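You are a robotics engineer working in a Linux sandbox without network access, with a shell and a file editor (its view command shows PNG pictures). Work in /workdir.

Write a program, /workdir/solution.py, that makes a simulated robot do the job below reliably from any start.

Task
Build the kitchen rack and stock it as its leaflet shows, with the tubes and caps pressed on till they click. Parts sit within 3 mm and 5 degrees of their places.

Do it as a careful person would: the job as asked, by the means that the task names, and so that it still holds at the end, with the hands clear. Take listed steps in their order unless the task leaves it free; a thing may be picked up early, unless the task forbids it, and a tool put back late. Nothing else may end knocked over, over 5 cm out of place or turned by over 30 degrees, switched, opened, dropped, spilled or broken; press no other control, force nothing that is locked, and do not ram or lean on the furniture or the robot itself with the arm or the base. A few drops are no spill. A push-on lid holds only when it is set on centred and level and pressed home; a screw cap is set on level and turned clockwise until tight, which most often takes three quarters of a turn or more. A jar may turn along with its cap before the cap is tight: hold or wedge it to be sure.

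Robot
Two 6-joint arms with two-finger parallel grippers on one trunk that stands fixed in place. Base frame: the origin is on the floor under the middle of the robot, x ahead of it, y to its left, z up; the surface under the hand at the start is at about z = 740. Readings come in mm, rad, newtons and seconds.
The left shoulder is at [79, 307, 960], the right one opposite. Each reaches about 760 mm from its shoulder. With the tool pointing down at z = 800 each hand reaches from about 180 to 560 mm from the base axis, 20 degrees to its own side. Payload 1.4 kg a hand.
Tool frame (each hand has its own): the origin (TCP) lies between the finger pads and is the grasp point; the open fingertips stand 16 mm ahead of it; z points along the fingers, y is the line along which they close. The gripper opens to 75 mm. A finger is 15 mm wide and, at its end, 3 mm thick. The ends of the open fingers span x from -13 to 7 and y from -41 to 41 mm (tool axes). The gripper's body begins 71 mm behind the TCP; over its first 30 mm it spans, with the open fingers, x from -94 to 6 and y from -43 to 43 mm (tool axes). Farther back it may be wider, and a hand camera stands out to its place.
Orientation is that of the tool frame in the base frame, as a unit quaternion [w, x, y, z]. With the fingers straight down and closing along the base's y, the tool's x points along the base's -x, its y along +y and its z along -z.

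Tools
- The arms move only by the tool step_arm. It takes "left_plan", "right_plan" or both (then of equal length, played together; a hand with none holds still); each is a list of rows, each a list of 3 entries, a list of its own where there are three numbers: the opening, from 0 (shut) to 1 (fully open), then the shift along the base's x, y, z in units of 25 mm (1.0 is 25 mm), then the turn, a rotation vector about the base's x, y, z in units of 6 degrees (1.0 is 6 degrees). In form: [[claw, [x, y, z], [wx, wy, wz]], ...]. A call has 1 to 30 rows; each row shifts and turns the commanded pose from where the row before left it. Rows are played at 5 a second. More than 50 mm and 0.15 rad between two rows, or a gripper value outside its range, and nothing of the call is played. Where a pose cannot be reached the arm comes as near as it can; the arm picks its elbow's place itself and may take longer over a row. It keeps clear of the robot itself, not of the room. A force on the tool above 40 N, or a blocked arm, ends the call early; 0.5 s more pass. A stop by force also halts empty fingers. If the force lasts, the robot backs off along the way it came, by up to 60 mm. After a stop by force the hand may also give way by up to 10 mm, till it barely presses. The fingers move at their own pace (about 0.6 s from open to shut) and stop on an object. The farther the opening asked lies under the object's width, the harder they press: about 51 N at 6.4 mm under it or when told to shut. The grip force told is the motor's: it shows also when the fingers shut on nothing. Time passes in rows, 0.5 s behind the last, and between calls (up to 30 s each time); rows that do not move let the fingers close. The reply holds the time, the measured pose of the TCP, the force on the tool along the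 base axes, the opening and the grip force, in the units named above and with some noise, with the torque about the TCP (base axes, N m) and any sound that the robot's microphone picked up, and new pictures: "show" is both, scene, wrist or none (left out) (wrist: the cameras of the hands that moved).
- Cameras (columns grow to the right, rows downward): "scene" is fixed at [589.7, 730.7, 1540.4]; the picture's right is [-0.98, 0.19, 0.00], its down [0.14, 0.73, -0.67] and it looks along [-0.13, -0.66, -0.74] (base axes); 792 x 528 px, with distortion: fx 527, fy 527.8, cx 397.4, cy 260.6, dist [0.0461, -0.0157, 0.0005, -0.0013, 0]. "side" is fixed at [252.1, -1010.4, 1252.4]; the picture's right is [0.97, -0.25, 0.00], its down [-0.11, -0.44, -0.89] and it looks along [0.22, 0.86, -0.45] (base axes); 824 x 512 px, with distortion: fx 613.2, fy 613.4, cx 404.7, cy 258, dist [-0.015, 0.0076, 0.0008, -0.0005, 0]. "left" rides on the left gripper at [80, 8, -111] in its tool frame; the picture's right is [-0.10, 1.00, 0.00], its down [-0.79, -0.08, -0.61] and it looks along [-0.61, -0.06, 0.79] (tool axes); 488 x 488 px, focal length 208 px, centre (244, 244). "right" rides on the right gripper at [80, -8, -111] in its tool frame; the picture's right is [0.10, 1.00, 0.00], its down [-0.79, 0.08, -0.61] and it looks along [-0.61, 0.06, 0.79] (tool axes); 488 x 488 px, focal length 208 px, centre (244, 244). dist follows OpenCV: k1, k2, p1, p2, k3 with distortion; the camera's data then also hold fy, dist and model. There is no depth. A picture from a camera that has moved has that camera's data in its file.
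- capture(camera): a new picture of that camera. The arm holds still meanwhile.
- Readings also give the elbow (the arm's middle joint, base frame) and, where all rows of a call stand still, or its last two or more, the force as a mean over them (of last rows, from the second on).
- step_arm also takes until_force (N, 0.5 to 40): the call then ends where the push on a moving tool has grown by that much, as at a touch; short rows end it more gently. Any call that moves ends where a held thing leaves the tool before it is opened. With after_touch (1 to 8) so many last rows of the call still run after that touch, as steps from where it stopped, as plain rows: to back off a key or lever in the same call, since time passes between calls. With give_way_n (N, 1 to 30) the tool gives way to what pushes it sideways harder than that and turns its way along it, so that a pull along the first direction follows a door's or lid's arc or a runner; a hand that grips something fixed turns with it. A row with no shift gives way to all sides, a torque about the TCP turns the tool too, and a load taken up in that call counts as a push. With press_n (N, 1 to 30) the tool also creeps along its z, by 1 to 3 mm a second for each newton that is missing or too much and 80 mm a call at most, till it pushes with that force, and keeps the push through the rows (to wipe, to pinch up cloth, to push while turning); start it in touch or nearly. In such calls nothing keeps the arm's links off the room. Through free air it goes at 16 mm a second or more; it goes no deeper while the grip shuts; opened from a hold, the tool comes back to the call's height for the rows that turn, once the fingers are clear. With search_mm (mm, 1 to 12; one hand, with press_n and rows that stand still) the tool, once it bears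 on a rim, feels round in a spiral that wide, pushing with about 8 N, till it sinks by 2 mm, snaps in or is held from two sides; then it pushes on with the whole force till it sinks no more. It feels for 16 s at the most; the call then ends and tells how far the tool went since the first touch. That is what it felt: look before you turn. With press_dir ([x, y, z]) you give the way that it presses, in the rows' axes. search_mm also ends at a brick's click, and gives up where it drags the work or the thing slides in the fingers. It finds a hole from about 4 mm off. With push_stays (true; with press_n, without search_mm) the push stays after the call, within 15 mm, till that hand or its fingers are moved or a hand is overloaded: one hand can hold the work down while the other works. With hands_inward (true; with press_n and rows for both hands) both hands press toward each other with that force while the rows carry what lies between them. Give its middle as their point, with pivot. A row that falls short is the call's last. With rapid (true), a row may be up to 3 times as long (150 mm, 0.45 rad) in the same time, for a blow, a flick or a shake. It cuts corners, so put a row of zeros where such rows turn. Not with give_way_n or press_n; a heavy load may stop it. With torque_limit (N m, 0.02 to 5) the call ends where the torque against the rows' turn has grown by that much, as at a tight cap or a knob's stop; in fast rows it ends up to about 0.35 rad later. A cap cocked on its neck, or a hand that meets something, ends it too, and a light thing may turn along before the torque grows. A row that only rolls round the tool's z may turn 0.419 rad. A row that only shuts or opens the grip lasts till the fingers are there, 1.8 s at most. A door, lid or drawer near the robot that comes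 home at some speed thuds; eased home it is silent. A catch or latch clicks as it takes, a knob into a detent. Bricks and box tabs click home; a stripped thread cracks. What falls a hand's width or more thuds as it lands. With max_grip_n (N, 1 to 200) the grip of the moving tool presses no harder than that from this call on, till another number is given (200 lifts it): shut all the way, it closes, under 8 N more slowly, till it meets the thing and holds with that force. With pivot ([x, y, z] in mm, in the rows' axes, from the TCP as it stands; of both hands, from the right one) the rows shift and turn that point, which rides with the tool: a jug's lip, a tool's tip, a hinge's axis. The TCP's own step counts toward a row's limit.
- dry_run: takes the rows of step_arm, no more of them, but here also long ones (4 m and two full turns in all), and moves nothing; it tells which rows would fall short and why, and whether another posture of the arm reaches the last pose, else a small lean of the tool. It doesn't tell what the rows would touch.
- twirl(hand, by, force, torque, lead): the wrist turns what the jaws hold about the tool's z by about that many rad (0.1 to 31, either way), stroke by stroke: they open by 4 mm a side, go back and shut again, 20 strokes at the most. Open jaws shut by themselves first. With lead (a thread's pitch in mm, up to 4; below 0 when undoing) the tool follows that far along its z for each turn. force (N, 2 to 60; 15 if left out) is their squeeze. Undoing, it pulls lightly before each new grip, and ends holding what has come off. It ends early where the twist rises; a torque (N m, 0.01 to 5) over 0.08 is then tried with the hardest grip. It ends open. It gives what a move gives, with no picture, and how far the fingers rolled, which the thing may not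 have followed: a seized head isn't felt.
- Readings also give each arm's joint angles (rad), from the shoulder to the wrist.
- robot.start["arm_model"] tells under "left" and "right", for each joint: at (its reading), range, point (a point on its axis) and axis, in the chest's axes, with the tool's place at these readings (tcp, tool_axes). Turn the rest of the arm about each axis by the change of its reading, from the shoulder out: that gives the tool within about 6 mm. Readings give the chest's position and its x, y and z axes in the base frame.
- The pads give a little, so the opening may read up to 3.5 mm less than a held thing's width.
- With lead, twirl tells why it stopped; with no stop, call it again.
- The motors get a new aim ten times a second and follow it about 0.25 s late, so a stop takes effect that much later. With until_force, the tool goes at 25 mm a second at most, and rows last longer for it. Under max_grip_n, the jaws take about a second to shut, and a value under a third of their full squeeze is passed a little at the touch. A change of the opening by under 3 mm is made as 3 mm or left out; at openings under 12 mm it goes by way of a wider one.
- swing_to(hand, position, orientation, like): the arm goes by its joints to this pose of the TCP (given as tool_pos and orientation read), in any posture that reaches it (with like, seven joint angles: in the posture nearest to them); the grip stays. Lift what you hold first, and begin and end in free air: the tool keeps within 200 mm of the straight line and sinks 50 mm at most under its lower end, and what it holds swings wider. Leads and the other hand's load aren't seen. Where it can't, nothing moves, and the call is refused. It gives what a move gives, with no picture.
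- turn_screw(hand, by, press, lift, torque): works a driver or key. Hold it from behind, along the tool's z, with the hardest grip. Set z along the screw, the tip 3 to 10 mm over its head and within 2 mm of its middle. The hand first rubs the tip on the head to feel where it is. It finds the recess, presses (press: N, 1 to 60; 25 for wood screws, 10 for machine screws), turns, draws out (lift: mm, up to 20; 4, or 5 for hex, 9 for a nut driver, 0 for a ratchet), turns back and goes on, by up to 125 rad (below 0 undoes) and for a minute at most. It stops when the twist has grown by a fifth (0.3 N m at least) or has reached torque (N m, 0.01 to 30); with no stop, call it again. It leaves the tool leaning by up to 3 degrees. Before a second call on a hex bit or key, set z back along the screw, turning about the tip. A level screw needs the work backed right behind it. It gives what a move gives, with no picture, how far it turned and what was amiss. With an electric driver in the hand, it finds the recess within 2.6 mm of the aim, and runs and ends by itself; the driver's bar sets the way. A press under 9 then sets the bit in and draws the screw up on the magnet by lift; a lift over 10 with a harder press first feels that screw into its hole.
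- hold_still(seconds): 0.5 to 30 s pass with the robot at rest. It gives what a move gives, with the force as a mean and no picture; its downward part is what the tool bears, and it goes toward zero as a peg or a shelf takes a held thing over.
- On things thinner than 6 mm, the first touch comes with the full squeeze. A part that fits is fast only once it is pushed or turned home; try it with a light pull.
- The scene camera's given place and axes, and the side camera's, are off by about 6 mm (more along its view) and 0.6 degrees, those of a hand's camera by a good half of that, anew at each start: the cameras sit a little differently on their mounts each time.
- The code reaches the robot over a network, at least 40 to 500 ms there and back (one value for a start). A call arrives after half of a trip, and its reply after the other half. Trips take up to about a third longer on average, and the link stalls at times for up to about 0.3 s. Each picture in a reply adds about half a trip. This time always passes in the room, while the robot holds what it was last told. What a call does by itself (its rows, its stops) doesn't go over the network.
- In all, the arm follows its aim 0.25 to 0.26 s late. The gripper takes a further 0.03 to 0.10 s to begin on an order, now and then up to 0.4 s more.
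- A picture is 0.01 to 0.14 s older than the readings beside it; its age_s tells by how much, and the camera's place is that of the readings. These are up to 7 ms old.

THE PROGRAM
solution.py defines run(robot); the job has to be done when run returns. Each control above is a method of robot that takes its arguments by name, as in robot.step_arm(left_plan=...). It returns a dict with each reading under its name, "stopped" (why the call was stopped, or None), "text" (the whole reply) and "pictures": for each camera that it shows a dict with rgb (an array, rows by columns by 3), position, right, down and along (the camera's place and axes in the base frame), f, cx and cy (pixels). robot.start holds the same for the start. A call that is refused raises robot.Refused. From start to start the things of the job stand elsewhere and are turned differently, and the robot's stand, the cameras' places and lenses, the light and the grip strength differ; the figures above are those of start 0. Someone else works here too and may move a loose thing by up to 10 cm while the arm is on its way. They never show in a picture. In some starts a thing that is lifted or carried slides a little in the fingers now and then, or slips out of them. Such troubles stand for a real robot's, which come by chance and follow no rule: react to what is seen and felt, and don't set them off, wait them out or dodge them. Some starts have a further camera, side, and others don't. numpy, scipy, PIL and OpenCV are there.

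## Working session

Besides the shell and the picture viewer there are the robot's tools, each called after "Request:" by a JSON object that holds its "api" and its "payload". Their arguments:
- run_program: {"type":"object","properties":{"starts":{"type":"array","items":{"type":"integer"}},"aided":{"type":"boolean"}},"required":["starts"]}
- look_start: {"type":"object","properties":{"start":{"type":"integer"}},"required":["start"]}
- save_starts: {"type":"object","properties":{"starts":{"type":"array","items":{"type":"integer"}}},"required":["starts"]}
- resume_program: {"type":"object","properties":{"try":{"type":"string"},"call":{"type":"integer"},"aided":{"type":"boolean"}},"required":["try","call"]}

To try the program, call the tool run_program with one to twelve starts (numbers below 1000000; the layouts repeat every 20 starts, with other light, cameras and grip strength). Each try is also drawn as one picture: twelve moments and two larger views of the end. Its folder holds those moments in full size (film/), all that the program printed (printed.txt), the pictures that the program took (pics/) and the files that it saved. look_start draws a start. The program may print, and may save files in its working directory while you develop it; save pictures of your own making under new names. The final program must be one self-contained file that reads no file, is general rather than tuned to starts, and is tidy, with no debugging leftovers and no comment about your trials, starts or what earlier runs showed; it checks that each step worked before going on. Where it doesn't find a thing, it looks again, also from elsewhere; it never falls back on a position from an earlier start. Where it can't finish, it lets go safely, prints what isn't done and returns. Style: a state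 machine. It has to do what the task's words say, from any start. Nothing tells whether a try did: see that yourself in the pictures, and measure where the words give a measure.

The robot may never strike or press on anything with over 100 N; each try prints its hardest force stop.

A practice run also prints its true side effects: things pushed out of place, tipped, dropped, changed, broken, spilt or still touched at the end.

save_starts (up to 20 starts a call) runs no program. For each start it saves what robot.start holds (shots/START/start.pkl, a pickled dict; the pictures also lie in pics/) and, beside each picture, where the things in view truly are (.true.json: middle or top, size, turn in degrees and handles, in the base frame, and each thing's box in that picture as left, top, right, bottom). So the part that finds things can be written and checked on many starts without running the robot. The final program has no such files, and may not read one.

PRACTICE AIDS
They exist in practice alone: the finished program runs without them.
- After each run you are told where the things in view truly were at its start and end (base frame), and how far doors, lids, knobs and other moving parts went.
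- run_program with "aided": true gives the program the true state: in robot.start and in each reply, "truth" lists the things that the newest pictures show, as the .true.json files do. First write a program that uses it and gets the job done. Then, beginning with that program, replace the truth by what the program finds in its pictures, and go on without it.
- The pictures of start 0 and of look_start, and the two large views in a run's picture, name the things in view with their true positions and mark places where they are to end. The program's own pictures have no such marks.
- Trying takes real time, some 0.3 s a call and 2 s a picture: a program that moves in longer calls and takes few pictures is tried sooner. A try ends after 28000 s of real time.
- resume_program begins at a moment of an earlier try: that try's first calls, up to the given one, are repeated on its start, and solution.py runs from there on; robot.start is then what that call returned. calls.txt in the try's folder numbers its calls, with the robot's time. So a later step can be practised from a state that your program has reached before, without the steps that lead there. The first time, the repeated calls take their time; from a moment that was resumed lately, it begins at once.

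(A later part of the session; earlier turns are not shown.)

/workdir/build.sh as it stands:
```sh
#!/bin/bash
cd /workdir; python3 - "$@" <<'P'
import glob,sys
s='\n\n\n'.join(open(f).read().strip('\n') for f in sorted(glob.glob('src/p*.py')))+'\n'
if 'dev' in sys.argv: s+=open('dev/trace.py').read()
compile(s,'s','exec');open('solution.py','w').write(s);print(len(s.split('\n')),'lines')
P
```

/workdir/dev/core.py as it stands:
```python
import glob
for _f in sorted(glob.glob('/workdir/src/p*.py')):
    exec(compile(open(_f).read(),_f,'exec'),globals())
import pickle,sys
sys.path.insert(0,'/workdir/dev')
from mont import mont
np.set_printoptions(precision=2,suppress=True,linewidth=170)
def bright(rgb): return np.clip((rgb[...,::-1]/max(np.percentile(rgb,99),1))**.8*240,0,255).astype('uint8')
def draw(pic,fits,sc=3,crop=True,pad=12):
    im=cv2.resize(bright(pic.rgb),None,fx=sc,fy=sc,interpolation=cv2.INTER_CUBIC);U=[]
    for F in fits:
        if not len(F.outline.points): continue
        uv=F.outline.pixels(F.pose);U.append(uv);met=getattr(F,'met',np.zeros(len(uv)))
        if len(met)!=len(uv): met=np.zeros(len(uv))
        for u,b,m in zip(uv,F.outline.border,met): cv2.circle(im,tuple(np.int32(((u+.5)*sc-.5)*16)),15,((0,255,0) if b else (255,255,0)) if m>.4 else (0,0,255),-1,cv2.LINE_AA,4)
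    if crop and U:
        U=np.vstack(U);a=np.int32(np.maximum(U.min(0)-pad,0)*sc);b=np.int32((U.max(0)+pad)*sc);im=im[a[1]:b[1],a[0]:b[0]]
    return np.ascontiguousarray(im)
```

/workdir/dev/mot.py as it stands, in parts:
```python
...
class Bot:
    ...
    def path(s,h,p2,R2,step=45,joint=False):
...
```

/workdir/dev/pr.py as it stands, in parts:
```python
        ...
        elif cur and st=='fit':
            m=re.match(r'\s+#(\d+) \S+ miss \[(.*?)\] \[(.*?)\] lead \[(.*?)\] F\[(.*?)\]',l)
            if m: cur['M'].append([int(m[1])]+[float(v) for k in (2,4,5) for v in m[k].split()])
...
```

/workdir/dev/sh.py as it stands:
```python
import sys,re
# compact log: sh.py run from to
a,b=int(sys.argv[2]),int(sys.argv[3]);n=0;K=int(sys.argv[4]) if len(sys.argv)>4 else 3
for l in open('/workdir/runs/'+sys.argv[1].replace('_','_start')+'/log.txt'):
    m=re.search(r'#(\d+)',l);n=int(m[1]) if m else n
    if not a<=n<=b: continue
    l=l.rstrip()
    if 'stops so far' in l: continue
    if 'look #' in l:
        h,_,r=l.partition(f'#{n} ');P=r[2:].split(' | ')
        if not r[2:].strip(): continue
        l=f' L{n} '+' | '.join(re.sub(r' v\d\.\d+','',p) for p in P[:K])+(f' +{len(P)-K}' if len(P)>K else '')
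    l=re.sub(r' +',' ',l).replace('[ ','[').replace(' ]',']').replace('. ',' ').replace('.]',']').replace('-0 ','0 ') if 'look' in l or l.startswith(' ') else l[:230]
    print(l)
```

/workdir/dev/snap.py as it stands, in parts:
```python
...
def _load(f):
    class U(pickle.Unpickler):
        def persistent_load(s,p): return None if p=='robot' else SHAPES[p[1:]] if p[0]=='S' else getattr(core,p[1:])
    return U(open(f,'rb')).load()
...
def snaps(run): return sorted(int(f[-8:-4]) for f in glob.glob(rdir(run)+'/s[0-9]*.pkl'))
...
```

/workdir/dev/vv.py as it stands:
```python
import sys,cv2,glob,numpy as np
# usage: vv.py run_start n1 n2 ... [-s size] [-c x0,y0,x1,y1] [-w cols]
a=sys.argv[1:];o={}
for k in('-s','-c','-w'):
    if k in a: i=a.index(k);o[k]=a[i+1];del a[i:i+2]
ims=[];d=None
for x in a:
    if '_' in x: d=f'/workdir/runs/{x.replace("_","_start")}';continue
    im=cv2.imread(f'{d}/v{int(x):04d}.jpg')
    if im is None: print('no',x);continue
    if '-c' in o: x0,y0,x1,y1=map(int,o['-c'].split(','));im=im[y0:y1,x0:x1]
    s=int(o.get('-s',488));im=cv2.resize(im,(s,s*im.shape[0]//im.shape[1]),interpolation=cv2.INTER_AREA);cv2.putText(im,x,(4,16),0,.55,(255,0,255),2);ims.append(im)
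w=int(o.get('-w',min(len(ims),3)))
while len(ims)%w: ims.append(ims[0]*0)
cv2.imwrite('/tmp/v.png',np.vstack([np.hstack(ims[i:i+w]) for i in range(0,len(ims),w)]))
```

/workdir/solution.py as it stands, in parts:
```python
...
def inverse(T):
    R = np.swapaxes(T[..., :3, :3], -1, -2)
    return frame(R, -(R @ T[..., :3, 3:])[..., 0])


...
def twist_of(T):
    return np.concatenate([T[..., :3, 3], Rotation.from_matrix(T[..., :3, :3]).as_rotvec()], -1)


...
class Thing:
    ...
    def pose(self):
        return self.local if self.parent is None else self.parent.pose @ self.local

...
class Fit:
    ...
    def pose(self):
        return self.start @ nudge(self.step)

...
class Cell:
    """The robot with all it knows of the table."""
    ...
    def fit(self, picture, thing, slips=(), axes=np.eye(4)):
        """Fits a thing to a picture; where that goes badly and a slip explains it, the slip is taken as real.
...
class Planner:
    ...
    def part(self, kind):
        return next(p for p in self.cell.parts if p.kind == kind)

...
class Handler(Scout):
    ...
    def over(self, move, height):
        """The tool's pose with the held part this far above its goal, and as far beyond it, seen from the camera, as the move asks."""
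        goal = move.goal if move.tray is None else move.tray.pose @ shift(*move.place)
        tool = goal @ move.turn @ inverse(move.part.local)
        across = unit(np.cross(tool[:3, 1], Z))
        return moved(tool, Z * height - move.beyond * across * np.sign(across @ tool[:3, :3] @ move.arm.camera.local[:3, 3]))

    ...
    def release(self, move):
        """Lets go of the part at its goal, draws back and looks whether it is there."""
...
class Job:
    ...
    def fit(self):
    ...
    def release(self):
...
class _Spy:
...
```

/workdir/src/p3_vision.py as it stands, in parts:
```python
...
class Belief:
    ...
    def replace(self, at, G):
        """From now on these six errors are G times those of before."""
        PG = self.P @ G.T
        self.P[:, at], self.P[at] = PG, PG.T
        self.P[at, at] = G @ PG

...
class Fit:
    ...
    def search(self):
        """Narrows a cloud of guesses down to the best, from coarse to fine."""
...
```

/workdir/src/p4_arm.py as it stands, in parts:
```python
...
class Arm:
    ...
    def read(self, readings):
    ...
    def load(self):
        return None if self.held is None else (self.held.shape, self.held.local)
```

```bash
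cd /workdir/dev; cat ev.sh f.sh; cat bt.py; sed -n 1,200p trace.py
```

```text
#!/bin/bash
# events: ev.sh 026_21 [from to]
grep -v 'stops so far\|^  look\|^    #\|== .* \(choose\|bring\|fit\|release\|recover\|find_parts\) $' /workdir/runs/${1/_/_start}/log.txt | awk -v a=${2:-0} -v b=${3:-99999} '{ if (match($0,/#[0-9]+/)) n=substr($0,RSTART+1,RLENGTH-1)+0; if (n>=a && n<=b) print }' | sed -E 's/ +/ /g; s/ t[0-9.]+//; s/ at \[.*(open [0-9./]+).*slack/ \1 sl/; s/\.[0-9]+//g; s/\[ /[/g; s/\.? ?\]/]/g; s/^== //; s/ take / /; s/\. / /g' | grep -v '^ !! #[0-9]* snap$' | cut -c1-150 | head -${4:-45}
#!/bin/bash
python3 /workdir/dev/sh.py $1 $2 $3 ${4:-2} | sed -E 's/ t[0-9.]+ / /; s/ w[0-9.]+ g[0-9.]+//; s/ s[0-9.]+ \[[^]]*\]\[[^]]*\]//g; s/ lead \[[^]]*\]//' | cut -c1-${5:-170}
from snap import *
import re,os,snap as sn
NAME={'food bag box':747,'glove box':851,'baking paper box':929}
for d in sorted(sum((glob.glob(f'/workdir/runs/{r}_start*') for r in sys.argv[1:]),[])):
    run=d.split('/')[-1].replace('start','')
    if not os.path.exists(d+'/log.txt') or not snaps(run): continue
    H=collections.defaultdict(list)
    for n in snaps(run):
        if n<230: continue
        c,cam,reply,data,png,move=sn._load(f'{d}/s{n:04d}.pkl');T=reply.get('truth',[])
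        for p in c.parts:
            if family(p.kind)=='box' and isinstance(p.parent,Thing):
                nm={'blue box':'food bag box','pink box':'glove box','yellow box':'baking paper box'}[p.kind]
                tb=[t for t in T if t['name']==nm];tt=[t for t in T if t['name'] in('rack base','rack shelf') and norm(t['centre']-p.parent.middle)<30]
                if tb and tt:
                    e=(np.array(tb[0]['centre'])-tt[0]['centre'])[:2]@p.parent.pose[:2,:2];H[p.kind].append((n,e))
    for k,v in H.items():
        E=np.array([e for n,e in v])
        if norm(E[-1]-E[0])>1.5 or norm(E[-1])>2.1:
            out=[];last=None
            for n,e in v:
                if last is None or norm(e-last)>.6: out.append(f'#{n}({e[0]:.0f},{e[1]:.0f})');last=e
            print(run,k,*out[-14:],flush=True)


# ================= DEV TRACE
import sys,os,pickle,time,traceback,io
np.set_printoptions(precision=1,suppress=True,linewidth=220)
_NAME={'base':'rack base','beige shelf':'rack shelf','orange shelf':'rack shelf','cap':'corner cap','blue box':'food bag box','pink box':'glove box','yellow box':'baking paper box'}
class _Spy:
    def __init__(s,r): s.r=r;s.start=s.last=r.start;s.Refused=r.Refused;s.n=0;s.npic=0
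    def __getattr__(s,k):
        f=getattr(s.r,k)
        def g(**kw):
            s.n+=1;r=f(**kw)
            if k=='dry_run':
                if 'fall short' in r['text']: print(f'   ?? #{s.n} dry',r['text'][:200])
                return r
            s.last=r
            x=' / '.join(l for l in r['text'].split('\n') if not l.startswith(('left_','right_','chest','t:','left joints','right joints','truth','heard','stops so far')) and l.strip())[:300]
            if x: print(f'   ?? #{s.n}',x)
            if r.get('stopped') or r.get('heard'): print(f'   !! #{s.n} t{r["t"]}',r.get('stopped') or '',r.get('heard') or '')
            return r
        return g
def _truth(c,t):
    mid=apply(t.pose,t.shape.middle[None])[0]
    T=[x for x in c.robot.last.get('truth',[]) if x['name']==_NAME.get(t.kind,t.kind)]
    x=min(T,key=lambda x:norm(np.array(x['centre'])-mid),default=None)
    if x is None or norm(x['centre']-mid)>120: return ''
    return f"T{(x['centre']-mid).round().astype(int)}"+(f"y{(x['yaw']-heading(t.pose[:3,0])/DEG+90)%180-90:.0f}" if t.shape.radius>60 else '')+f"t{x['tilt']}/{np.degrees(np.arccos(np.clip(t.pose[2,2],-1,1))):.0f}"
_CALLS=[]
_S=dict(fits=[],pic=None,c=None)
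def _flush():
    pic,F,c=_S['pic'],_S['fits'],_S['c']
    if pic is None: return
    rgb=pic.rgb;im=cv2.resize(np.clip((rgb[...,::-1]/max(np.percentile(rgb,99),1))**.8*240,0,255).astype('uint8'),None,fx=2,fy=2,interpolation=cv2.INTER_CUBIC)
    for f in F:
        if not len(f.outline.points): continue
        uv=f.outline.pixels(f.pose);met=getattr(f,'met',np.zeros(len(uv)))
        if len(met)!=len(uv): met=np.zeros(len(uv))
        for u,b,m in zip(uv,f.outline.border,met): cv2.circle(im,tuple(np.int32(np.clip((u+.5)*2-.5,-99,2000)*16)),15,((0,255,0) if b else (255,255,0)) if m>.4 else (0,0,255),-1,cv2.LINE_AA,4)
    cv2.imwrite(f'v{pic.n:04d}.jpg',im,[cv2.IMWRITE_JPEG_QUALITY,85])
    txt=[f"{f.kind[:8]}{'' if f.acc else ' NO'} q{f.quality:.2f} n{f.count:.0f} s{f.surprise:.1f}{getattr(f,'v','')} {f.step[:3]}{np.degrees(f.step[3:])} {f.tr}" for f in F if f.count and f.kind!='probe']
    if _S.get('state') in('look_around','find_parts'): txt=[t.split(' [')[0] for t in txt if ' NO' in t]
    print(f'  look #{pic.n} {pic.camera.kind[0]}',' | '.join(txt));_S['pic']=None;_S['fits']=[]
def _patch():
    fi,fa,pi,pl=Fit.__init__,Fit.accept,Cell.picture,Cell.play
    def init(s,picture,thing,*a,**k):
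        fi(s,picture,thing,*a,**k);s.acc=False;s.kind=thing.kind;s.tr=_truth(_S['c'],thing) if _S['c'] and thing.kind in SHAPES else ''
        if picture is _S['pic'] and thing.kind!='probe': _S['fits'].append(s)
    def acc(s):
        fa(s);s.acc=True;s.tr=_truth(_S['c'],s.thing) if _S['c'] and s.thing.kind in SHAPES else ''
    def pic(s,reply,camera):
        _flush()
        with open(f's{s.robot.n:04d}.pkl','wb') as o: _P(o).dump((s,camera,{k:v for k,v in reply.items() if k!='pictures'},{k:v for k,v in reply['pictures'][camera.kind].items() if k!='rgb'},cv2.imencode('.png',reply['pictures'][camera.kind]['rgb'])[1],getattr(_S.get('job'),'move',None)))
        p=pi(s,reply,camera);p.n=s.robot.n;_S.update(pic=p,c=s);return p
    def play(s,arm,commands=(),*a,**k):
        _flush();c0,q0=arm.command,arm.q;r=pl(s,arm,commands,*a,**k)
        _CALLS.append((s.robot.n,_S.get('state'),arm.side,c0,arm.command,q0,arm.q,arm.force,np.array(r[arm.name+'_torque']),arm.held and arm.held.kind,len(commands),k.get('hold',0),bool(r['stopped']),arm.pose))
        if _S.get('state') in('fit','tow') or 'claw' in k:
            m=_S['job'].move;miss=''
            if arm.held is not None and hasattr(m,'turn'):
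                G=s.over(m,0)@m.part.local;miss=f'miss {(m.part.pose-G)[:3,3]} {np.degrees(twist_of(m.part.pose@inverse(G))[3:])}'
            print(f"    #{s.robot.n} t{r['t']} {miss} lead {(arm.command-arm.reading)[:3,3]} F{arm.force} w{arm.opening} g{r[arm.name+'_grasp_force']}")
        return r
    Fit.__init__,Fit.accept,Cell.picture,Cell.play=init,acc,pic,play
    ju=Colours.judge
    def judge(s,pose):
        v=ju(s,pose)
        if _S['fits'] and _S['fits'][-1].outline.shape is s.shape and not hasattr(_S['fits'][-1],'v'): _S['fits'][-1].v=f' f{v.filled:.2f} v{v.in_view:.2f}'
        return v
    Colours.judge=judge
    st=Job.step
    def step(s,state):
        _flush();_S.update(state=state.__name__,job=s,c=s.cell);R=s.robot
        if state.__name__ in('choose','take','bring','fit','tow','find_parts','recover','finish','release','check'): _save(s,state.__name__,f'ck{R.n:04d}_{state.__name__}.pkl')
        m=s.move;d=''
        if state.__name__=='take':
            P=m.part.pose@m.hold;Q=m.goal@m.turn@GRIPS[m.part.kind].poses[m.grip]
            d=f"{m.part.kind} {m.arm.name} cost {m.cost:.1f} from {m.part.place} to {m.goal[:3,3]} {m.tray.kind if m.tray else 'table'} grip {m.grip} at {GRIPS[m.part.kind].points[m.grip]} open {m.opening}/{m.release} z {P[:3,2].round(2).tolist()} -> z {Q[:3,2].round(2).tolist()} x {Q[:3,0].round(2).tolist()} slack {m.arm.joints(P)[1]:.0f} {m.arm.joints(Q)[1]:.0f}"
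        if state.__name__=='tow': d=f"{m.part.kind} {m.arm.name} {m.part.place} way {m.way} z {(m.part.pose@m.hook)[:3,2].round(2).tolist()}"
        print(f"== #{R.n} t{R.last['t']} {state.__name__} {d}")
        r=st(s,state);_flush();return r
    Job.step=step
def _deaf():
    if not _DEAF: return
    po,cl,isf=Handler.press_on,Handler.clicked,Handler.is_fast;n=collections.Counter();full=PRESS_FORCES
    def press_on(s,move):
        global PRESS_FORCES
        n[move.part.kind]+=1;k=n[move.part.kind];s.deaf=k in(1,4);PRESS_FORCES=(5,) if k==2 else full
        r=po(s,move);print('  DEAFTEST',move.part.kind,k,'heard',cl(s),'says',r);return r
    Handler.press_on=press_on;Handler.clicked=lambda s:cl(s) and not s.deaf
_DEAF=False
class _P(pickle.Pickler):
    def persistent_id(s,o):
        if isinstance(o,_Spy): return 'robot'
        if isinstance(o,Shape):
            for k,v in SHAPES.items():
                if v is o: return 'S'+k
        if isinstance(o,type) and globals().get(o.__name__) is o and o.__module__==Job.__module__: return 'C'+o.__name__
def _save(job,state,f):
    with open(f,'wb') as o: _P(o).dump((job,state,job.cell.robot.n))
def _load(f,robot):
    class U(pickle.Unpickler):
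        def persistent_load(s,p): return robot if p=='robot' else SHAPES[p[1:]] if p[0]=='S' else globals()[p[1:]]
    return U(open(f,'rb')).load()
def run(robot):
    out=sys.stdout;sys.stdout=open('log.txt','w',buffering=1);R=_Spy(robot);_patch();_deaf();t0=time.process_time()
    try:
        if robot.start['t']>1:
            job,state,R.n=_load(open('/workdir/dev/resume.txt').read().strip(),R)
            for a in job.cell.arms: a.read(robot.start)
            state=getattr(job,state)
            while state is not None: state=job.step(state)
        else: Job(R).run()
    except BaseException: traceback.print_exc(file=sys.stdout)
    pickle.dump(_CALLS,open('joints.pkl','wb'));_flush();print('END t',R.last['t'],'calls',R.n,'cpu',round(time.process_time()-t0))
    L=open('log.txt').read().split('\n');print('\n'.join([l[:150] for l in L if l and l[0] not in ' ='][-8:]),file=out)
```

```bash
cd /workdir/dev; ./ev.sh 039_114 520 610; ./f.sh 039_114 556 590 | head -70
```

```text
#529 orange shelf right cost -2 from [609 -381 752] to [348 -71 926] beige shelf grip 53 open 20/20 sl 122 80
#560 cap right cost -2 from [261 -377 739] to [423 13 944] orange shelf grip 4 open 42/42 sl 86 64
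#589 cap right cost -1 from [442 112 739] to [383 -176 944] orange shelf grip 4 open 42/42 sl 33 158
 #556 miss [0.5 -0.3 1.5] [0.1 -0.4 -0.1] F[0.2 1.2 3.1]
 #557 miss [0.5 0.1 0.9] [0 -0.5 -0] F[-2.2 -0.3 9.8]
== #557 release
 #558 miss [3.9 2.9 3.7] [1.1 -1.2 -0.4] F[-0.5 -0.5 3.1]
 L560 orange s q0.79 n136 T[10 7 -3]y1t0/0
== #560 choose
== #560 take cap right cost -2.6 from [ 261.2 -377.   739.8] to [423.2  13.  944.4] orange shelf grip 4 at [ 0.  0. 12.] open 42.0/42.0 z [0.29, 0.41, -0.87] -> z [0.19, 
 L563 cap q0.92 n31 s0.3 f0.74 [0.4 0.5 0][0.1 0 -0]
 L565 cap q0.90 n31 s0.3 f0.70 [-0.2 0.1 -0][0.1 0.1 -0]
 #567 F[0.1 -0.3 3.6]
 L569 cap q0.89 n16
== #569 bring
 L571 cap q0.79 n16 | orange s q0.88 n62 T[10 7 -2]y1t0/0
 L574 cap q0.79 n16 | orange s q0.86 n60 T[10 7 -2]y1t0/0
 L577 cap q0.82 n16 | orange s q0.88 n57 T[10 7 -2]y1t0/0
== #578 fit
 #579 miss [1 1.7 16.5] [0.2 -0.3 0] F[-4.5 -4.1 -1.7]
 #580 miss [-1.9 -0.4 9.6] [-0.3 0.4 0] F[2.1 1.3 0.9]
 #581 miss [-1.7 -0.5 4.7] [-0.4 0.5 0] F[4.5 3.5 2]
 #582 miss [-1.4 -0.2 2.6] [-0.3 0.4 0] F[4.6 3.8 3.4]
 #584 miss [-2.2 -1 0.6] [-0.7 0.8 -0] F[-2 -1.4 5.3]
 !! #585 snap
 #585 miss [-1.4 -2.4 -2.6] [-1.2 0.7 -0.2] F[3.9 1.6 14.3]
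 #586 miss [1.4 0 2.7] [-0.7 0 -0] F[-3.9 -3.4 -3.6]
== #586 release
 #587 miss [-0.2 -1.2 0.6] [-0.9 0.3 -0] F[3.9 2.7 0.4]
 L589 orange s q0.86 n50 T[10 7 -2]y1t0/0 | cap q0.81 n31
== #589 choose
== #589 take cap right cost -1.8 from [442.6 112.2 739.7] to [ 383.4 -176.7  944.8] orange shelf grip 4 at [ 0.  0. 12.] open 42.0/42.0 z [0.5, 0.03, -0.87] -> z [0.37, 0
```

```bash
cd /workdir/dev; cat > tb.py <<'E'
from snap import *
import snap as sn
run=sys.argv[1];a,b=int(sys.argv[2]),int(sys.argv[3]);d='/workdir/runs/'+run.replace('_','_start')
for n in snaps(run):
    if a<=n<=b:
        c,cam,reply,data,png,move=sn._load(f'{d}/s{n:04d}.pkl');T=reply.get('truth',[])
        print(n,cam.kind,*[f"{t['name'][:9]}{np.round(t['centre']).astype(int)}y{t['yaw']:.0f}t{t['tilt']}" for t in T if t['name'] in('rack base','rack shelf','glove box','food bag box')])
E
python3 tb.py 039_114 515 625; ./f.sh 039_114 529 558 | head -50
```

```text
517 right rack base[357 -63 757]y-100t0 rack shel[357 -64 856]y-100t0 rack shel[ 623 -365  762]y-96t0 food bag [358 -64 772]y-101t0 glove box[353 -65 918]y81t1
520 right rack base[357 -63 757]y-100t0 rack shel[357 -64 856]y-100t0 rack shel[ 623 -365  762]y-96t0 food bag [358 -64 772]y-101t0 glove box[357 -64 884]y80t0
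523 right rack base[357 -63 757]y-100t0 rack shel[357 -64 856]y-100t0 rack shel[ 623 -365  762]y-96t0 food bag [358 -64 772]y-101t0 glove box[358 -63 879]y80t0
529 right rack base[357 -63 757]y-100t0 rack shel[357 -64 856]y-100t0 rack shel[ 623 -365  762]y-96t0 food bag [358 -64 772]y-101t0 glove box[358 -64 868]y79t0
532 right rack base[357 -63 757]y-100t0 rack shel[357 -64 856]y-100t0 rack shel[ 623 -365  762]y-96t0 food bag [358 -64 772]y-101t0 glove box[358 -64 868]y79t0
534 right rack base[357 -63 757]y-100t0 rack shel[357 -64 856]y-100t0 rack shel[ 623 -365  762]y-96t0 food bag [358 -64 772]y-101t0 glove box[358 -64 868]y79t0
540 right rack base[357 -63 757]y-100t0 rack shel[357 -64 856]y-100t0 rack shel[ 619 -365  793]y-96t2 food bag [358 -64 772]y-101t0 glove box[358 -64 868]y79t0
542 right rack base[357 -63 757]y-100t0 rack shel[357 -64 856]y-100t0 rack shel[355 -64 975]y-99t2 food bag [358 -64 772]y-101t0 glove box[358 -64 868]y79t0
545 right rack base[357 -63 757]y-100t0 rack shel[357 -64 856]y-100t0 rack shel[360 -62 960]y-101t1 food bag [358 -64 772]y-101t0 glove box[358 -64 868]y79t0
548 right rack base[357 -63 757]y-100t0 rack shel[357 -64 856]y-100t0 rack shel[359 -64 954]y-101t0 food bag [358 -64 772]y-101t0 glove box[358 -64 868]y79t0
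560 right rack base[357 -63 757]y-100t0 rack shel[357 -64 856]y-100t0 rack shel[358 -64 934]y-100t0 food bag [358 -64 772]y-101t0 glove box[358 -64 868]y79t0
563 right rack base[357 -63 757]y-100t0 rack shel[357 -64 856]y-100t0 rack shel[358 -64 934]y-100t0 food bag [358 -64 772]y-101t0 glove box[358 -64 868]y79t0
565 right rack base[357 -63 757]y-100t0 rack shel[357 -64 856]y-100t0 rack shel[358 -64 934]y-100t0 food bag [358 -64 772]y-101t0 glove box[358 -64 868]y79t0
569 right rack base[357 -63 757]y-100t0 rack shel[357 -64 856]y-100t0 rack shel[358 -64 934]y-100t0 food bag [358 -64 772]y-101t0 glove box[358 -64 868]y79t0
571 right rack base[357 -63 757]y-100t0 rack shel[357 -64 856]y-100t0 rack shel[358 -64 934]y-100t0 food bag [358 -64 772]y-101t0 glove box[358 -64 868]y79t0
574 right rack base[357 -63 757]y-100t0 rack shel[357 -64 856]y-100t0 rack shel[358 -64 934]y-100t0 food bag [358 -64 772]y-101t0 glove box[358 -64 868]y79t0
577 right rack base[357 -63 757]y-100t0 rack shel[357 -64 856]y-100t0 rack shel[358 -64 934]y-100t0 food bag [358 -64 772]y-101t0 glove box[358 -64 868]y79t0
589 right rack base[359 -63 757]y-102t0 rack shel[359 -63 856]y-102t0 rack shel[359 -63 934]y-102t0 food bag [356 -63 772]y-100t0 glove box[367 -62 868]y73t0
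591 right rack base[359 -63 757]y-102t0 rack shel[359 -63 856]y-102t0 rack shel[359 -63 934]y-102t0 food bag [356 -63 772]y-100t0 glove box[367 -62 868]y73t0
593 right rack base[359 -63 757]y-102t0 rack shel[359 -63 856]y-102t0 rack shel[359 -63 934]y-102t0 food bag [356 -63 772]y-100t0 glove box[367 -62 868]y73t0
601 right rack base[359 -63 757]y-102t0 rack shel[359 -63 856]y-102t0 rack shel[359 -63 934]y-102t0 food bag [356 -63 772]y-100t0 glove box[367 -62 868]y73t0
603 right rack base[359 -63 757]y-102t0 rack shel[359 -63 856]y-102t0 rack shel[359 -63 934]y-102t0 food bag [356 -63 772]y-100t0 glove box[367 -62 868]y73t0
606 right rack base[359 -63 757]y-102t0 rack shel[359 -63 856]y-102t0 rack shel[359 -63 934]y-102t0 food bag [356 -63 772]y-100t0 glove box[367 -62 868]y73t0
609 right rack base[359 -63 757]y-102t0 rack shel[359 -63 856]y-102t0 rack shel[359 -63 934]y-102t0 food bag [356 -63 772]y-100t0 glove box[367 -62 868]y73t0
622 right rack base[359 -63 757]y-102t0 rack shel[359 -63 856]y-102t0 rack shel[359 -63 934]y-102t0 food bag [356 -63 772]y-100t0 glove box[367 -62 868]y73t0
 L529 beige sh q0.82 n43 T[9 7 -2]y2t0/0 | short tu q0.94 n29 T[-99 29 -2]t180/180 +4
== #529 choose
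== #529 take orange shelf right cost -2.8 from [ 609.9 -381.3  752. ] to [348.  -71.2 926.1] beige shelf grip 53 at [113.8   0.   13. ] open 20.0/20.0 z [0.74, -0.1, -0.6
 L532 orange s q0.83 n132 s1.4 f0.71 [-0.7 1.5 0.8][0.3 0.1 -0] T[14 17 0]y2t0/0
 L534 orange s q0.80 n116 s1.1 f0.61 [0.6 0.2 -0.1][-0.1 0 0.1] T[14 16 0]y2t0/0
 #538 F[-0.4 0 1.3]
 L540 orange s q0.75 n97 T[14 17 -2]y2t2/2
== #540 bring
 L542 orange s NO q0.29 n94 T[8 8 -8]y1t2/1 | orange s NO q0.76 n101 T[8 8 -8]y1t2/1 +12
 L545 orange s q0.76 n101 T[10 7 -3]y1t1/1 | beige sh q0.81 n44 T[9 7 -2]y2t0/0 +4
 L548 orange s q0.78 n101 T[10 8 -3]y1t0/0 | beige sh q0.83 n35 T[9 7 -2]y2t0/0 +4
== #551 fit
 #552 miss [-0.6 0.4 12.7] [0 0.1 0.4] F[1.6 2.6 1.5]
 #553 miss [-0.8 1.5 11.6] [0 -0.1 0.6] F[-0.2 -1.2 2.3]
 #554 miss [-0.9 -0.4 8.4] [-0.2 0.1 0.2] F[-0.3 0 1.5]
 #555 miss [-0.9 -0.4 2.7] [-0.1 0.1 0.1] F[0.9 1.5 0.8]
 #556 miss [0.5 -0.3 1.5] [0.1 -0.4 -0.1] F[0.2 1.2 3.1]
 #557 miss [0.5 0.1 0.9] [0 -0.5 -0] F[-2.2 -0.3 9.8]
== #557 release
 #558 miss [3.9 2.9 3.7] [1.1 -1.2 -0.4] F[-0.5 -0.5 3.1]
```

```bash
cd /workdir/dev; awk '/== #578 /,/== #589 .* take/' ../runs/039_start114/log.txt | cut -c1-230; grep -n "^ *58[0-9]\b" ../runs/039_start114/calls.txt | cut -c1-200 | head -20; python3 vv.py 039_114 577 589 -s 600 -w 2
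```

```text
== #578 t1109.2 fit 
    #579 t1110.6 miss [ 1.   1.7 16.5] [ 0.2 -0.3  0. ] lead [-0.  -3.5 -3.1] F[-4.5 -4.1 -1.7] w22.8 g60.3
    #580 t1112.0 miss [-1.9 -0.4  9.6] [-0.3  0.4  0. ] lead [ 0.8 -2.  -0.8] F[2.1 1.3 0.9] w22.8 g59.7
    #581 t1113.4 miss [-1.7 -0.5  4.7] [-0.4  0.5  0. ] lead [ 0.7 -2.2 -0.2] F[4.5 3.5 2. ] w22.8 g60.2
    #582 t1114.8 miss [-1.4 -0.2  2.6] [-0.3  0.4  0. ] lead [ 0.2 -2.1 -1. ] F[4.6 3.8 3.4] w22.8 g60.1
    #584 t1116.6 miss [-2.2 -1.   0.6] [-0.7  0.8 -0. ] lead [ -8.9 -11.9 -12.1] F[-2.  -1.4  5.3] w22.8 g60.2
   !! #585 t1118.2  snap
    #585 t1118.2 miss [-1.4 -2.4 -2.6] [-1.2  0.7 -0.2] lead [-17.4 -19.5 -18.5] F[ 3.9  1.6 14.3] w22.8 g59.8
    #586 t1120.0 miss [1.4 0.  2.7] [-0.7 -0.  -0. ] lead [-2.3 -2.6 -1. ] F[-3.9 -3.4 -3.6] w22.8 g59.7
== #586 t1120.0 release 
    #587 t1121.5 miss [-0.2 -1.2  0.6] [-0.9  0.3 -0. ] lead [-0.5 -1.7  0.8] F[3.9 2.7 0.4] w41.8 g0.1
  look #589 r orange s q0.86 n50 s2.4 [-1.7  0.3 -0.5][ 0.3 -0.1 -1.5] T[10  7 -2]y1t0/0 | cap q0.81 n31 s1.6 [-0.2  0.6  0. ][-0.2 -0.   0. ] 
== #589 t1124.7 choose 
== #589 t1124.7 take cap right cost -1.8 from [442.6 112.2 739.7] to [ 383.4 -176.7  944.8] orange shelf grip 4 at [ 0.  0. 12.] open 42.0/42.0 z [0.5, 0.03, -0.87] -> z [0.37, 0.33, -0.87] x [-0.65, -0.58, -0.5] slack 33 158
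580:580 1112.0 s step_arm
581:581 1113.4 s step_arm
582:582 1114.8 s step_arm
583:583 1115.0 s dry_run
584:584 1116.6 s step_arm
585:585 1118.2 s step_arm
586:586 1120.0 s step_arm
587:587 1121.5 s step_arm
588:588 1123.5 s step_arm
589:589 1124.7 s step_arm
```

View /tmp/v.png

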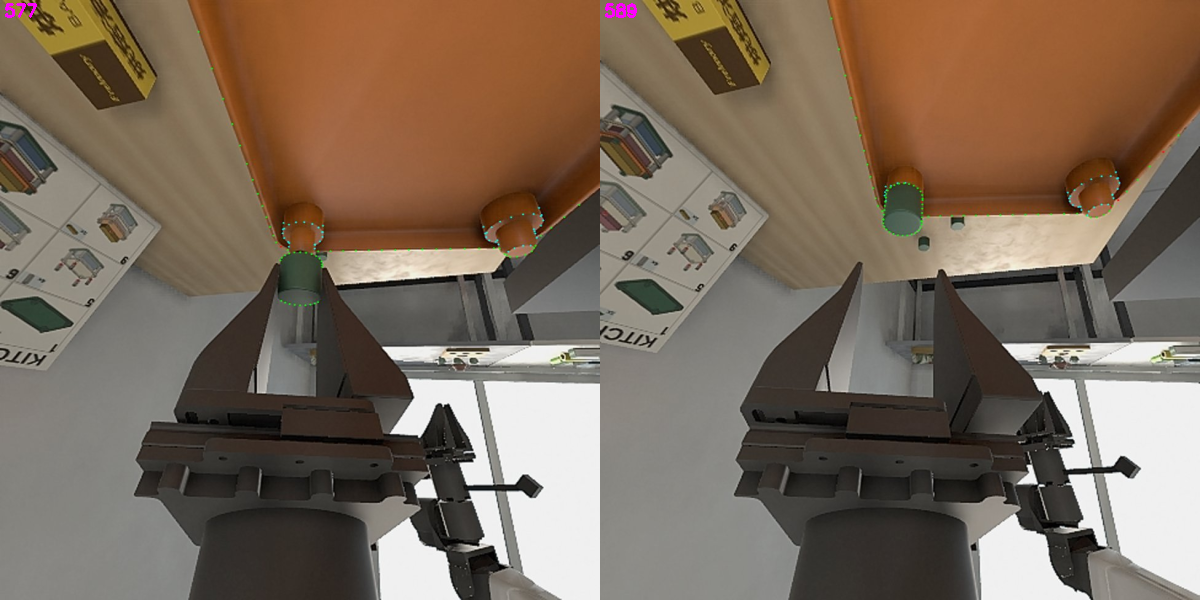

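```bash
cd /workdir/dev; ls ../runs | grep -c . ; ls -d ../runs/03*/ | while read d; do [ -f $d/log.txt ] && echo -n "$(basename $d | sed s/start//):$(ls $d | grep -c '^s.*pkl') "; done; echo; cat snap.py | head -40; python3 - <<'E'
from snap import *
import snap as sn
c,cam,reply,data,png,move=sn._load('/workdir/runs/039_start114/s0589.pkl');print([t for t in reply['truth'] if 'glove' in t['name']])
E
```

```text
132
030_40:168 030_41:175 030_42:215 030_44:190 030_45:632 030_46:162 030_47:187 030_48:202 030_52:217 030_54:168 031_49:165 031_53:165 031_57:145 031_58:163 031_59:187 031_60:176 031_62:172 031_65:190 032_61:166 032_63:198 032_64:158 032_67:158 032_68:183 032_69:162 032_70:275 032_71:171 032_72:370 032_74:177 032_75:181 032_76:256 035_83:227 035_85:195 035_86:183 035_96:337 036_116:228 036_80:178 036_81:111 036_82:190 036_84:168 036_87:161 036_89:160 036_90:203 036_92:177 036_93:191 036_97:155 036_98:151 037_81:118 039_100:189 039_101:157 039_102:179 039_103:204 039_104:160 039_105:178 039_107:160 039_108:172 039_109:161 039_110:152 039_111:206 039_114:158 
from core import *
import core,types
class _Dummy: pass
def _load(f):
    class U(pickle.Unpickler):
        def persistent_load(s,p): return None if p=='robot' else SHAPES[p[1:]] if p[0]=='S' else getattr(core,p[1:])
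    return U(open(f,'rb')).load()
def rdir(run): return '/workdir/runs/'+run.replace('_','_start')
@functools.cache
def colours(run):
    o={}
    for n in snaps(run)[1::-1]:
        c,p=snap(run,n,dict(left=USUAL_TABLE,right=USUAL_TABLE));o[p.camera.kind]=p.true_table_colour(p.camera.parent.fingers)
    return o
def snap(run,n,tc=None):
    c,cam,reply,data,png,move=_load(f'{rdir(run)}/s{n:04d}.pkl');data['rgb']=cv2.imdecode(png,1);reply['pictures']={cam.kind:data}
    c.reply,c.move=reply,move;upgrade(c)
    if tc or int(run[:3])<30: c.table_colours=tc or colours(run)
    return c,c.picture(reply,cam)
def upgrade(c):
    if not hasattr(c,'unsafe'):
        c.unsafe=[];c.lost={}
        if not hasattr(c.belief,'things'): c.belief.things=[*c.parts,c.probe]+[t for a in c.arms for t in (a.fingers,a.camera)]
        for p in c.parts:
            if not hasattr(p,'evidence'): p.evidence=-3 if p.kind=='short tube' else 3
def snaps(run): return sorted(int(f[-8:-4]) for f in glob.glob(rdir(run)+'/s[0-9]*.pkl'))
def ck(run,name): return _load(glob.glob(f'{rdir(run)}/ck{name}*.pkl')[0])
COL={'base':(60,160,60),'beige shelf':(170,200,210),'orange shelf':(40,130,240),'cap':(0,120,0),'blue box':(220,120,40),'pink box':(200,120,240),'yellow box':(0,210,230),'long tube':(60,60,60),'short tube':(140,140,140)}
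def topmap(c,s='',sc=2.5):
    W,H=int(1600/sc),int(950/sc);im=np.full((H,W,3),255,'uint8');px=lambda p:np.int32(np.c_[(800-p[:,1])/sc,(1000-p[:,0])/sc])
    if getattr(c,'to_edge',None) is not None:
        G=TABLE_GRID.reshape(-1,3)
        for u,e,f in zip(px(G),c.to_edge.ravel(),c.to_unseen.ravel()):
            if e==0: cv2.circle(im,tuple(map(int,u)),2,(170,170,255) if f<0 else (225,225,225),-1)
    for t in c.parts: cv2.fillConvexPoly(im,cv2.convexHull(px(apply(t.pose,t.shape.corners))),COL[t.kind])
    for y in (300,-300): cv2.circle(im,tuple(map(int,px(np.array([[60,y,0]]))[0])),int(600/sc),(200,200,200),1)
    cv2.putText(im,str(s),(5,20),0,.6,(0,0,0));cv2.rectangle(im,(0,0),(W-1,H-1),(0,0,0));return im
def start_of(run):
    import json
    o,_=snap(run,0);pics={}
[{'name': 'glove box', 'centre': [367.0, -62.0, 868.0], 'size': [180.0, 56.0, 36.0], 'yaw': 73.0, 'tilt': 0, 'foot_top_z': [850.0, 886.0]}]
```

```bash
cd /workdir/dev; cat > jolt.py <<'E'
from snap import *
import re,os,snap as sn
rows=[]
for d in sorted(sum((glob.glob(f'/workdir/runs/{r}_start*') for r in sys.argv[1:]),[])):
    run=d.split('/')[-1].replace('start','')
    if not os.path.exists(d+'/log.txt') or not snaps(run): continue
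    S=np.array(snaps(run));L=open(d+'/log.txt').read().split('\n');kind=None;i=0
    for i,l in enumerate(L):
        m=re.match(r'== #(\d+) t\S+ take (.*) (left|right) cost.*\] (\D+) grip (\d+)',l)
        if m: kind,arm,tray,g=m.group(2,3,4,5)
        m=re.match(r'== #(\d+) t\S+ fit',l)
        if m and kind in('cap','short tube') and tray!='table':
            a=int(m[1]);j=i+1
            while j<len(L) and not L[j].startswith('=='): j+=1
            if j>=len(L) or 'release' not in L[j]: continue
            b=int(L[j].split()[1][1:])
            if not (S>b).any(): continue
            P=[]
            for n in S[S<=a][-1],S[S>b][0]:
                T=sn._load(f'{d}/s{n:04d}.pkl')[2].get('truth',[]);P.append({t['name']:np.r_[t['centre'][:2],t['yaw']] for t in T if t['name'] in('rack base','glove box','food bag box') and t['centre'][2]>(800 if t['name']=='glove box' else 0)})
            def ch(k):
                if k not in P[0] or k not in P[1]: return np.zeros(3)
                e=P[1][k]-P[0][k];e[2]=(e[2]+90)%180-90;return e
            fl=[x for x in L[i:j+2] if 'miss' in x];num=lambda s:np.array(s.split(),float)
            M=np.array([num(re.search(r'miss \[(.*?)\]',x)[1]) for x in fl]);F=np.array([num(re.search(r'F\[(.*?)\]',x)[1]) for x in fl])
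            k=F[:,2].argmax()
            rows.append((run,a,kind,arm[0],g,ch('rack base'),ch('food bag box')-ch('rack base'),(ch('glove box')-ch('rack base'))*('glove box' in P[0] and 'glove box' in P[1]),F[k,2],M[k],M[-2],F[-2],M[-1],len(fl)))
pickle.dump(rows,open('/tmp/jolt.pkl','wb'))
print(len(rows),collections.Counter(r[2] for r in rows))
for r in rows:
    if max(np.abs(r[6]).max(),np.abs(r[7]).max())>=2: print(*r)
E
OMP_NUM_THREADS=1 timeout 570 python3 jolt.py 031 032 035 036 039 | cut -c1-220
```

```text
362 Counter({'short tube': 184, 'cap': 178})
036_87 703 cap r 7 [-1.  1.  0.] [ 1. -1.  0.] [0. 3. 0.] 27.3 [-3.7  9.3 -0.1] [-2.3  2.2 -3.7] [-0.  -3.8  8.1] [-3.  -0.6 -8.2] 24
039_114 578 cap r 4 [ 2.  0. -2.] [-4.  1.  3.] [ 7.  2. -4.] 14.3 [-1.4 -2.4 -2.6] [1.4 0.  2.7] [-3.9 -3.4 -3.6] [-0.2 -1.2  0.6] 8
```

```bash
cd /workdir/dev; python3 - <<'E'
import pickle,numpy as np
np.set_printoptions(precision=1,suppress=True,linewidth=200)
R=pickle.load(open('/tmp/jolt.pkl','rb'))
for kind in ('cap','short tube'):
    r=[x for x in R if x[2]==kind]
    z=np.array([x[10][2] for x in r]);f=np.array([x[11][2] for x in r]);mv=np.array([np.hypot(*x[5][:2]) for x in r]);ya=np.abs([x[5][2] for x in r]);z0=np.array([x[9][2] for x in r]);lat=np.array([np.hypot(*x[9][:2]) for x in r])
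    pc=lambda a:np.percentile(a,(0,5,25,50,75,95,100))
    print(kind,'z after',pc(z),'F after',pc(f),'\n  rack move',pc(mv),'yaw',pc(ya),'\n  z at max',pc(z0),'lat',pc(lat),'Fmax',pc([x[8] for x in r]))
print()
for x in sorted([x for x in R if x[2]=='cap'],key=lambda x:-np.hypot(*x[5][:2])-abs(x[5][2]))[:12]: print(*x)
print()
for x in sorted([x for x in R if x[2]=='cap'],key=lambda x:-x[10][2])[:8]: print(*x)
E
```

```text
cap z after [-3.7 -1.3 -0.1  0.5  1.3  2.6  3. ] F after [-4.8 -3.9 -2.7 -1.6  0.1  3.3  8.1] 
  rack move [0.  0.  0.  0.  0.  1.4 3.6] yaw [0. 0. 0. 0. 0. 1. 2.] 
  z at max [-17.5 -13.2  -8.8  -5.   -2.8  -1.4  12.7] lat [ 0.2  1.   2.6  4.1  6.2  8.6 11.7] Fmax [10.9 12.7 16.3 19.2 24.2 31.9 41.5]
short tube z after [-2.9 -1.6 -0.9 -0.3  0.3  1.3  4.1] F after [-3.7 -2.5 -1.4 -0.3  0.8  2.4  5.7] 
  rack move [ 0.   0.   0.   0.   0.   1.4 10.6] yaw [0. 0. 0. 0. 0. 1. 3.] 
  z at max [-17.7 -11.   -7.1  -4.8  -3.7  -2.5   8.1] lat [0.1 0.6 1.2 1.8 2.8 5.4 8.6] Fmax [11.8 13.8 16.1 20.7 24.2 28.2 38.5]

035_83 889 cap r 7 [ 3. -2. -2.] [0. 0. 0.] [-1. -1.  0.] 38.4 [ -5.3  -5.6 -12.3] [-2.1 -4.   0.4] [ 4.8 -2.8 -0.2] [-2.  -4.1  0.1] 57
039_114 578 cap r 4 [ 2.  0. -2.] [-4.  1.  3.] [ 7.  2. -4.] 14.3 [-1.4 -2.4 -2.6] [1.4 0.  2.7] [-3.9 -3.4 -3.6] [-0.2 -1.2  0.6] 8
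035_86 846 cap l 6 [-2.  1. -1.] [1. 0. 0.] [1. 0. 0.] 19.7 [-4.   6.1 -8.5] [1.  2.6 0.4] [-3.   0.  -2.6] [0.9 2.6 0.4] 13
039_103 768 cap r 7 [ 2. -1.  1.] [0. 0. 0.] [0. 0. 0.] 25.4 [ -4.   -2.  -11.3] [ 1.6 -0.7 -0.8] [-1.3  1.  -0.5] [ 2.3 -0.6 -0.4] 13
039_111 869 cap l 6 [-1.  1. -1.] [ 0. -1.  0.] [0. 0. 0.] 37.0 [ -2.4   7.3 -15.2] [ 0.5  0.2 -1.7] [-5.   1.6 -2.2] [ 0.6  0.1 -1.4] 16
032_63 838 cap l 7 [ 0. -1.  1.] [0. 1. 0.] [0. 1. 0.] 32.7 [-2.  -6.2 -7.1] [-0.6  0.8  0.2] [-2.6  4.  -0.7] [-0.6  1.   0.5] 42
035_85 899 cap l 8 [-1. -1.  0.] [1. 1. 1.] [0. 1. 0.] 28.1 [ -2.3   9.4 -15.8] [0.6 3.9 1. ] [-2.9  3.4 -2.5] [1.4 2.9 1.6] 40
035_86 768 cap l 4 [1. 1. 0.] [-1. -1.  0.] [-1.  0.  0.] 32.9 [ -5.9   1.9 -11.7] [-1.8  0.1 -1.7] [ 5.7 -3.3  0.8] [ 1.  -4.4 -1.5] 22
036_87 703 cap r 7 [-1.  1.  0.] [ 1. -1.  0.] [0. 3. 0.] 27.3 [-3.7  9.3 -0.1] [-2.3  2.2 -3.7] [-0.  -3.8  8.1] [-3.  -0.6 -8.2] 24
039_109 651 cap r 6 [-1. -1.  0.] [0. 1. 1.] [1. 1. 1.] 37.1 [ -1.3  -5.2 -16.1] [ 0.9 -0.8 -2.4] [-0.1  2.8 -0.7] [ 1.1 -1.1 -2. ] 44
039_110 655 cap l 7 [-1.  1.  0.] [ 1. -1.  0.] [ 0. -1. -1.] 24.9 [ -7.1   7.2 -17.5] [-1.6  2.3  0. ] [-2.9  3.3 -2.7] [-1.2  1.5  1.5] 13
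031_60 628 cap l 5 [-1.  0.  0.] [1. 0. 0.] [1. 0. 0.] 22.8 [-3.8  5.8 -7.8] [-0.2  0.8  0.6] [ 0.4 -0.2 -0.8] [-0.1  0.7  0.8] 11

032_69 573 cap r 4 [0. 0. 0.] [0. 0. 0.] [0. 0. 0.] 24.9 [ -5.9  -6.4 -13.1] [-0.5 -1.2  3. ] [-1.2  0.  -3.2] [ 0.4 -0.3  3.8] 12
032_75 676 cap r 5 [0. 0. 0.] [ 0.  0. -1.] [0. 0. 0.] 21.5 [-5.2 -3.2 -7.3] [-0.9  0.4  3. ] [-5.4 -5.5 -4.4] [-1.5  0.1  1. ] 9
036_80 721 cap r 7 [0. 0. 0.] [0. 0. 0.] [0. 0. 0.] 17.5 [-1.4 -3.5 -6.1] [-0.5 -0.1  3. ] [-3.8 -6.4 -3.4] [-0.2 -0.1  2.7] 10
036_97 590 cap l 4 [0. 0. 0.] [0. 0. 0.] [0. 0. 0.] 17.8 [-3.3  2.3 -3.9] [0.1 0.3 2.9] [-1.5  0.7 -1.6] [-1.3  1.4  0.5] 10
031_58 588 cap r 4 [0. 0. 0.] [0. 0. 0.] [0. 0. 0.] 20.9 [-5.1 -4.  -6.2] [-0.6 -1.7  2.8] [-6.2 -1.7 -4.1] [ 0.2 -0.9  3.4] 10
039_109 552 cap r 4 [0. 0. 0.] [0. 0. 0.] [0. 0. 0.] 13.2 [-1.1 -2.2 -3. ] [ 0.5 -0.7  2.8] [-2.2 -1.2 -2.8] [ 0.1 -0.2  1.9] 9
035_86 693 cap r 5 [0. 0. 0.] [0. 0. 0.] [ 0. -1.  0.] 25.8 [ -9.1  -7.4 -14.6] [-1.2 -3.3  2.7] [-8.7 -5.7 -2.3] [ 0.2 -2.6  0.9] 47
039_104 573 cap r 4 [0. 0. 0.] [0. 0. 0.] [0. 0. 0.] 13.2 [-3.2 -1.5 -1.6] [-0.1 -0.6  2.7] [-5.4 -2.1 -3.8] [ 0.3 -0.5  2.2] 9
```

```bash
cd /workdir; cat > dev/x_jolt.py <<'E'


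def run(robot):
    R=_Spy(robot);job,state,R.n=_load('/workdir/runs/039_start114/ck0578_fit.pkl',R)
    for a in job.cell.arms: a.read(robot.start)
    pl=Cell.play
    def play(s,arm,commands=(),*a,**k):
        r=pl(s,arm,commands,*a,**k);T=robot.capture(camera='right')['truth']
        m=job.move;G=s.over(m,0)@m.part.local
        cap=max((t for t in T if t['name']=='corner cap'),key=lambda t:t['centre'][2],default=None)
        print(R.n,r.get('heard') or '',f'{(m.part.pose-G)[:3,3]}{np.degrees(twist_of(m.part.pose@inverse(G))[3:])}F{arm.force}',*[f"{t['name'][:6]}{np.round(t['centre']).astype(int)}y{t['yaw']:.0f}t{t['tilt']}" for t in T if t['name'] in('rack base','rack shelf','glove box') or t is cap])
        return r
    Cell.play=play
    job.fit();job.release()
E
./build.sh dev; cat dev/x_jolt.py >> solution.py
```

```text
2697 lines
```

Request:
{"api": "resume_program", "payload": {"try": "039_start114", "call": 578, "aided": true}}

```text
start 114: the program ran to its end; ended at 1127 s after 19 calls; force stops 0; side effects: none; picture: runs/040_start114/film.png
truly, at the start (base frame, mm): rack base middle [551.0, -40.0, 757.0], turned -90.0 degrees; rack shelf middle [656.0, 301.0, 762.0], turned -90.0 degrees; rack shelf middle [623.0, -365.0, 762.0], turned -96.0 degrees; food bag box middle [352.0, 428.0, 765.0], turned -6.0 degrees; glove box middle [398.0, -142.0, 758.0], turned 72.0 degrees; baking paper box middle [712.0, -98.0, 760.0], turned -87.0 degrees; long tube middle [289.0, 230.0, 751.0], turned 146.0 degrees; short tube middle [629.0, -195.0, 751.0], turned -179.0 degrees; corner cap middle [448.0, 120.0, 750.0], turned 93.0 degrees; long tube middle [383.0, 12.0, 751.0], turned -119.0 degrees; short tube middle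 [466.0, -362.0, 751.0], turned 103.0 degrees; corner cap middle [422.0, 277.0, 750.0], turned -103.0 degrees; long tube middle [416.0, 191.0, 751.0], turned 148.0 degrees; short tube middle [466.0, -282.0, 751.0], turned 136.0 degrees; corner cap middle [716.0, 86.0, 750.0], turned -67.0 degrees; long tube middle [530.0, 201.0, 751.0], turned 174.0 degrees
truly, at the end (base frame, mm): rack base middle [359.0, -63.0, 757.0], turned -102.0 degrees; rack shelf middle [359.0, -63.0, 856.0], turned -102.0 degrees; rack shelf middle [359.0, -63.0, 934.0], turned -102.0 degrees; food bag box middle [356.0, -62.0, 772.0], turned -102.0 degrees; glove box middle [369.0, -65.0, 868.0], turned 74.0 degrees; baking paper box middle [604.0, -95.0, 760.0], turned -96.0 degrees; long tube middle [284.0, -145.0, 804.0], turned 45.0 degrees; short tube middle [324.0, 43.0, 894.0], turned -82.0 degrees; corner cap middle [448.0, 120.0, 750.0], turned 93.0 degrees; long tube middle [434.0, 19.0, 804.0], turned -51.0 degrees; short tube middle [284.0, -145.0, 894.0], turned -78.0 degrees; corner cap middle [422.0, 277.0, 750.0], turned -103.0 degrees; long tube middle [394.0, -168.0, 804.0], turned -102.0 degrees; short tube middle [433.0, 19.0, 894.0], turned -67.0 degrees; corner cap middle [495.0, 329.0, 750.0], turned -49.0 degrees; long tube middle [325.0, 43.0, 804.0], turned 77.0 degrees
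579  [ 1.   1.8 16.8][ 0.2 -0.3  0. ]F[-4.3 -3.8 -1.8] rack b[357 -63 757]y-100t0 rack s[357 -64 856]y-100t0 rack s[358 -64 934]y-100t0 glove [358 -64 868]y79t0 corner[448 120 750]y93t0
580  [-1.8 -0.6  9.3][-0.4  0.4  0. ]F[2.  1.4 0.9] rack b[357 -63 757]y-100t0 rack s[357 -64 856]y-100t0 rack s[357 -64 934]y-100t0 glove [358 -64 868]y79t0 corner[448 120 750]y93t0
581  [-1.6 -0.8  4.5][-0.5  0.5 -0.1]F[3.7 2.7 1.7] rack b[357 -63 757]y-100t0 rack s[357 -64 856]y-100t0 rack s[357 -64 934]y-100t0 glove [358 -64 868]y79t0 corner[448 120 750]y93t0
582  [-1.3 -0.5  2.2][-0.4  0.4 -0. ]F[5.2 4.2 3.2] rack b[357 -63 757]y-100t0 rack s[357 -64 856]y-100t0 rack s[357 -64 934]y-100t0 glove [358 -64 868]y79t0 corner[448 120 750]y93t0
   !! #584 t1118.2  snap
584 snap [-0.2 -1.6 -0.4][-0.9  0.2 -0.2]F[-0.7 -0.7  3.7] rack b[359 -63 757]y-102t0 rack s[359 -63 856]y-102t0 rack s[358 -63 934]y-102t0 glove [369 -65 868]y74t0 corner[448 120 750]y93t0
585  [ 1.4 -0.5  2.8][-0.7 -0.1 -0.2]F[-4.2 -3.  -3.5] rack b[359 -63 757]y-102t0 rack s[359 -63 856]y-102t0 rack s[359 -63 935]y-102t0 glove [369 -65 868]y74t0 corner[448 120 750]y93t0
586  [-0.1 -1.7  0.6][-0.9  0.2 -0.1]F[3.6 2.6 0.8] rack b[359 -63 757]y-102t0 rack s[359 -63 856]y-102t0 rack s[359 -63 934]y-102t0 glove [369 -65 868]y74t0 corner[448 120 750]y93t0
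587  [0.2 1.  0. ][ 0. -0. -0.]F[-6.1 -5.  -3.6] rack b[359 -63 757]y-102t0 rack s[359 -63 856]y-102t0 rack s[359 -63 934]y-102t0 glove [369 -65 868]y74t0 corner[448 120 750]y93t0
588  [0.2 1.  0. ][ 0. -0. -0.]F[-6.2 -4.8 -3.7] rack b[359 -63 757]y-102t0 rack s[359 -63 856]y-102t0 rack s[359 -63 934]y-102t0 glove [369 -65 868]y74t0 corner[448 120 750]y93t0
```

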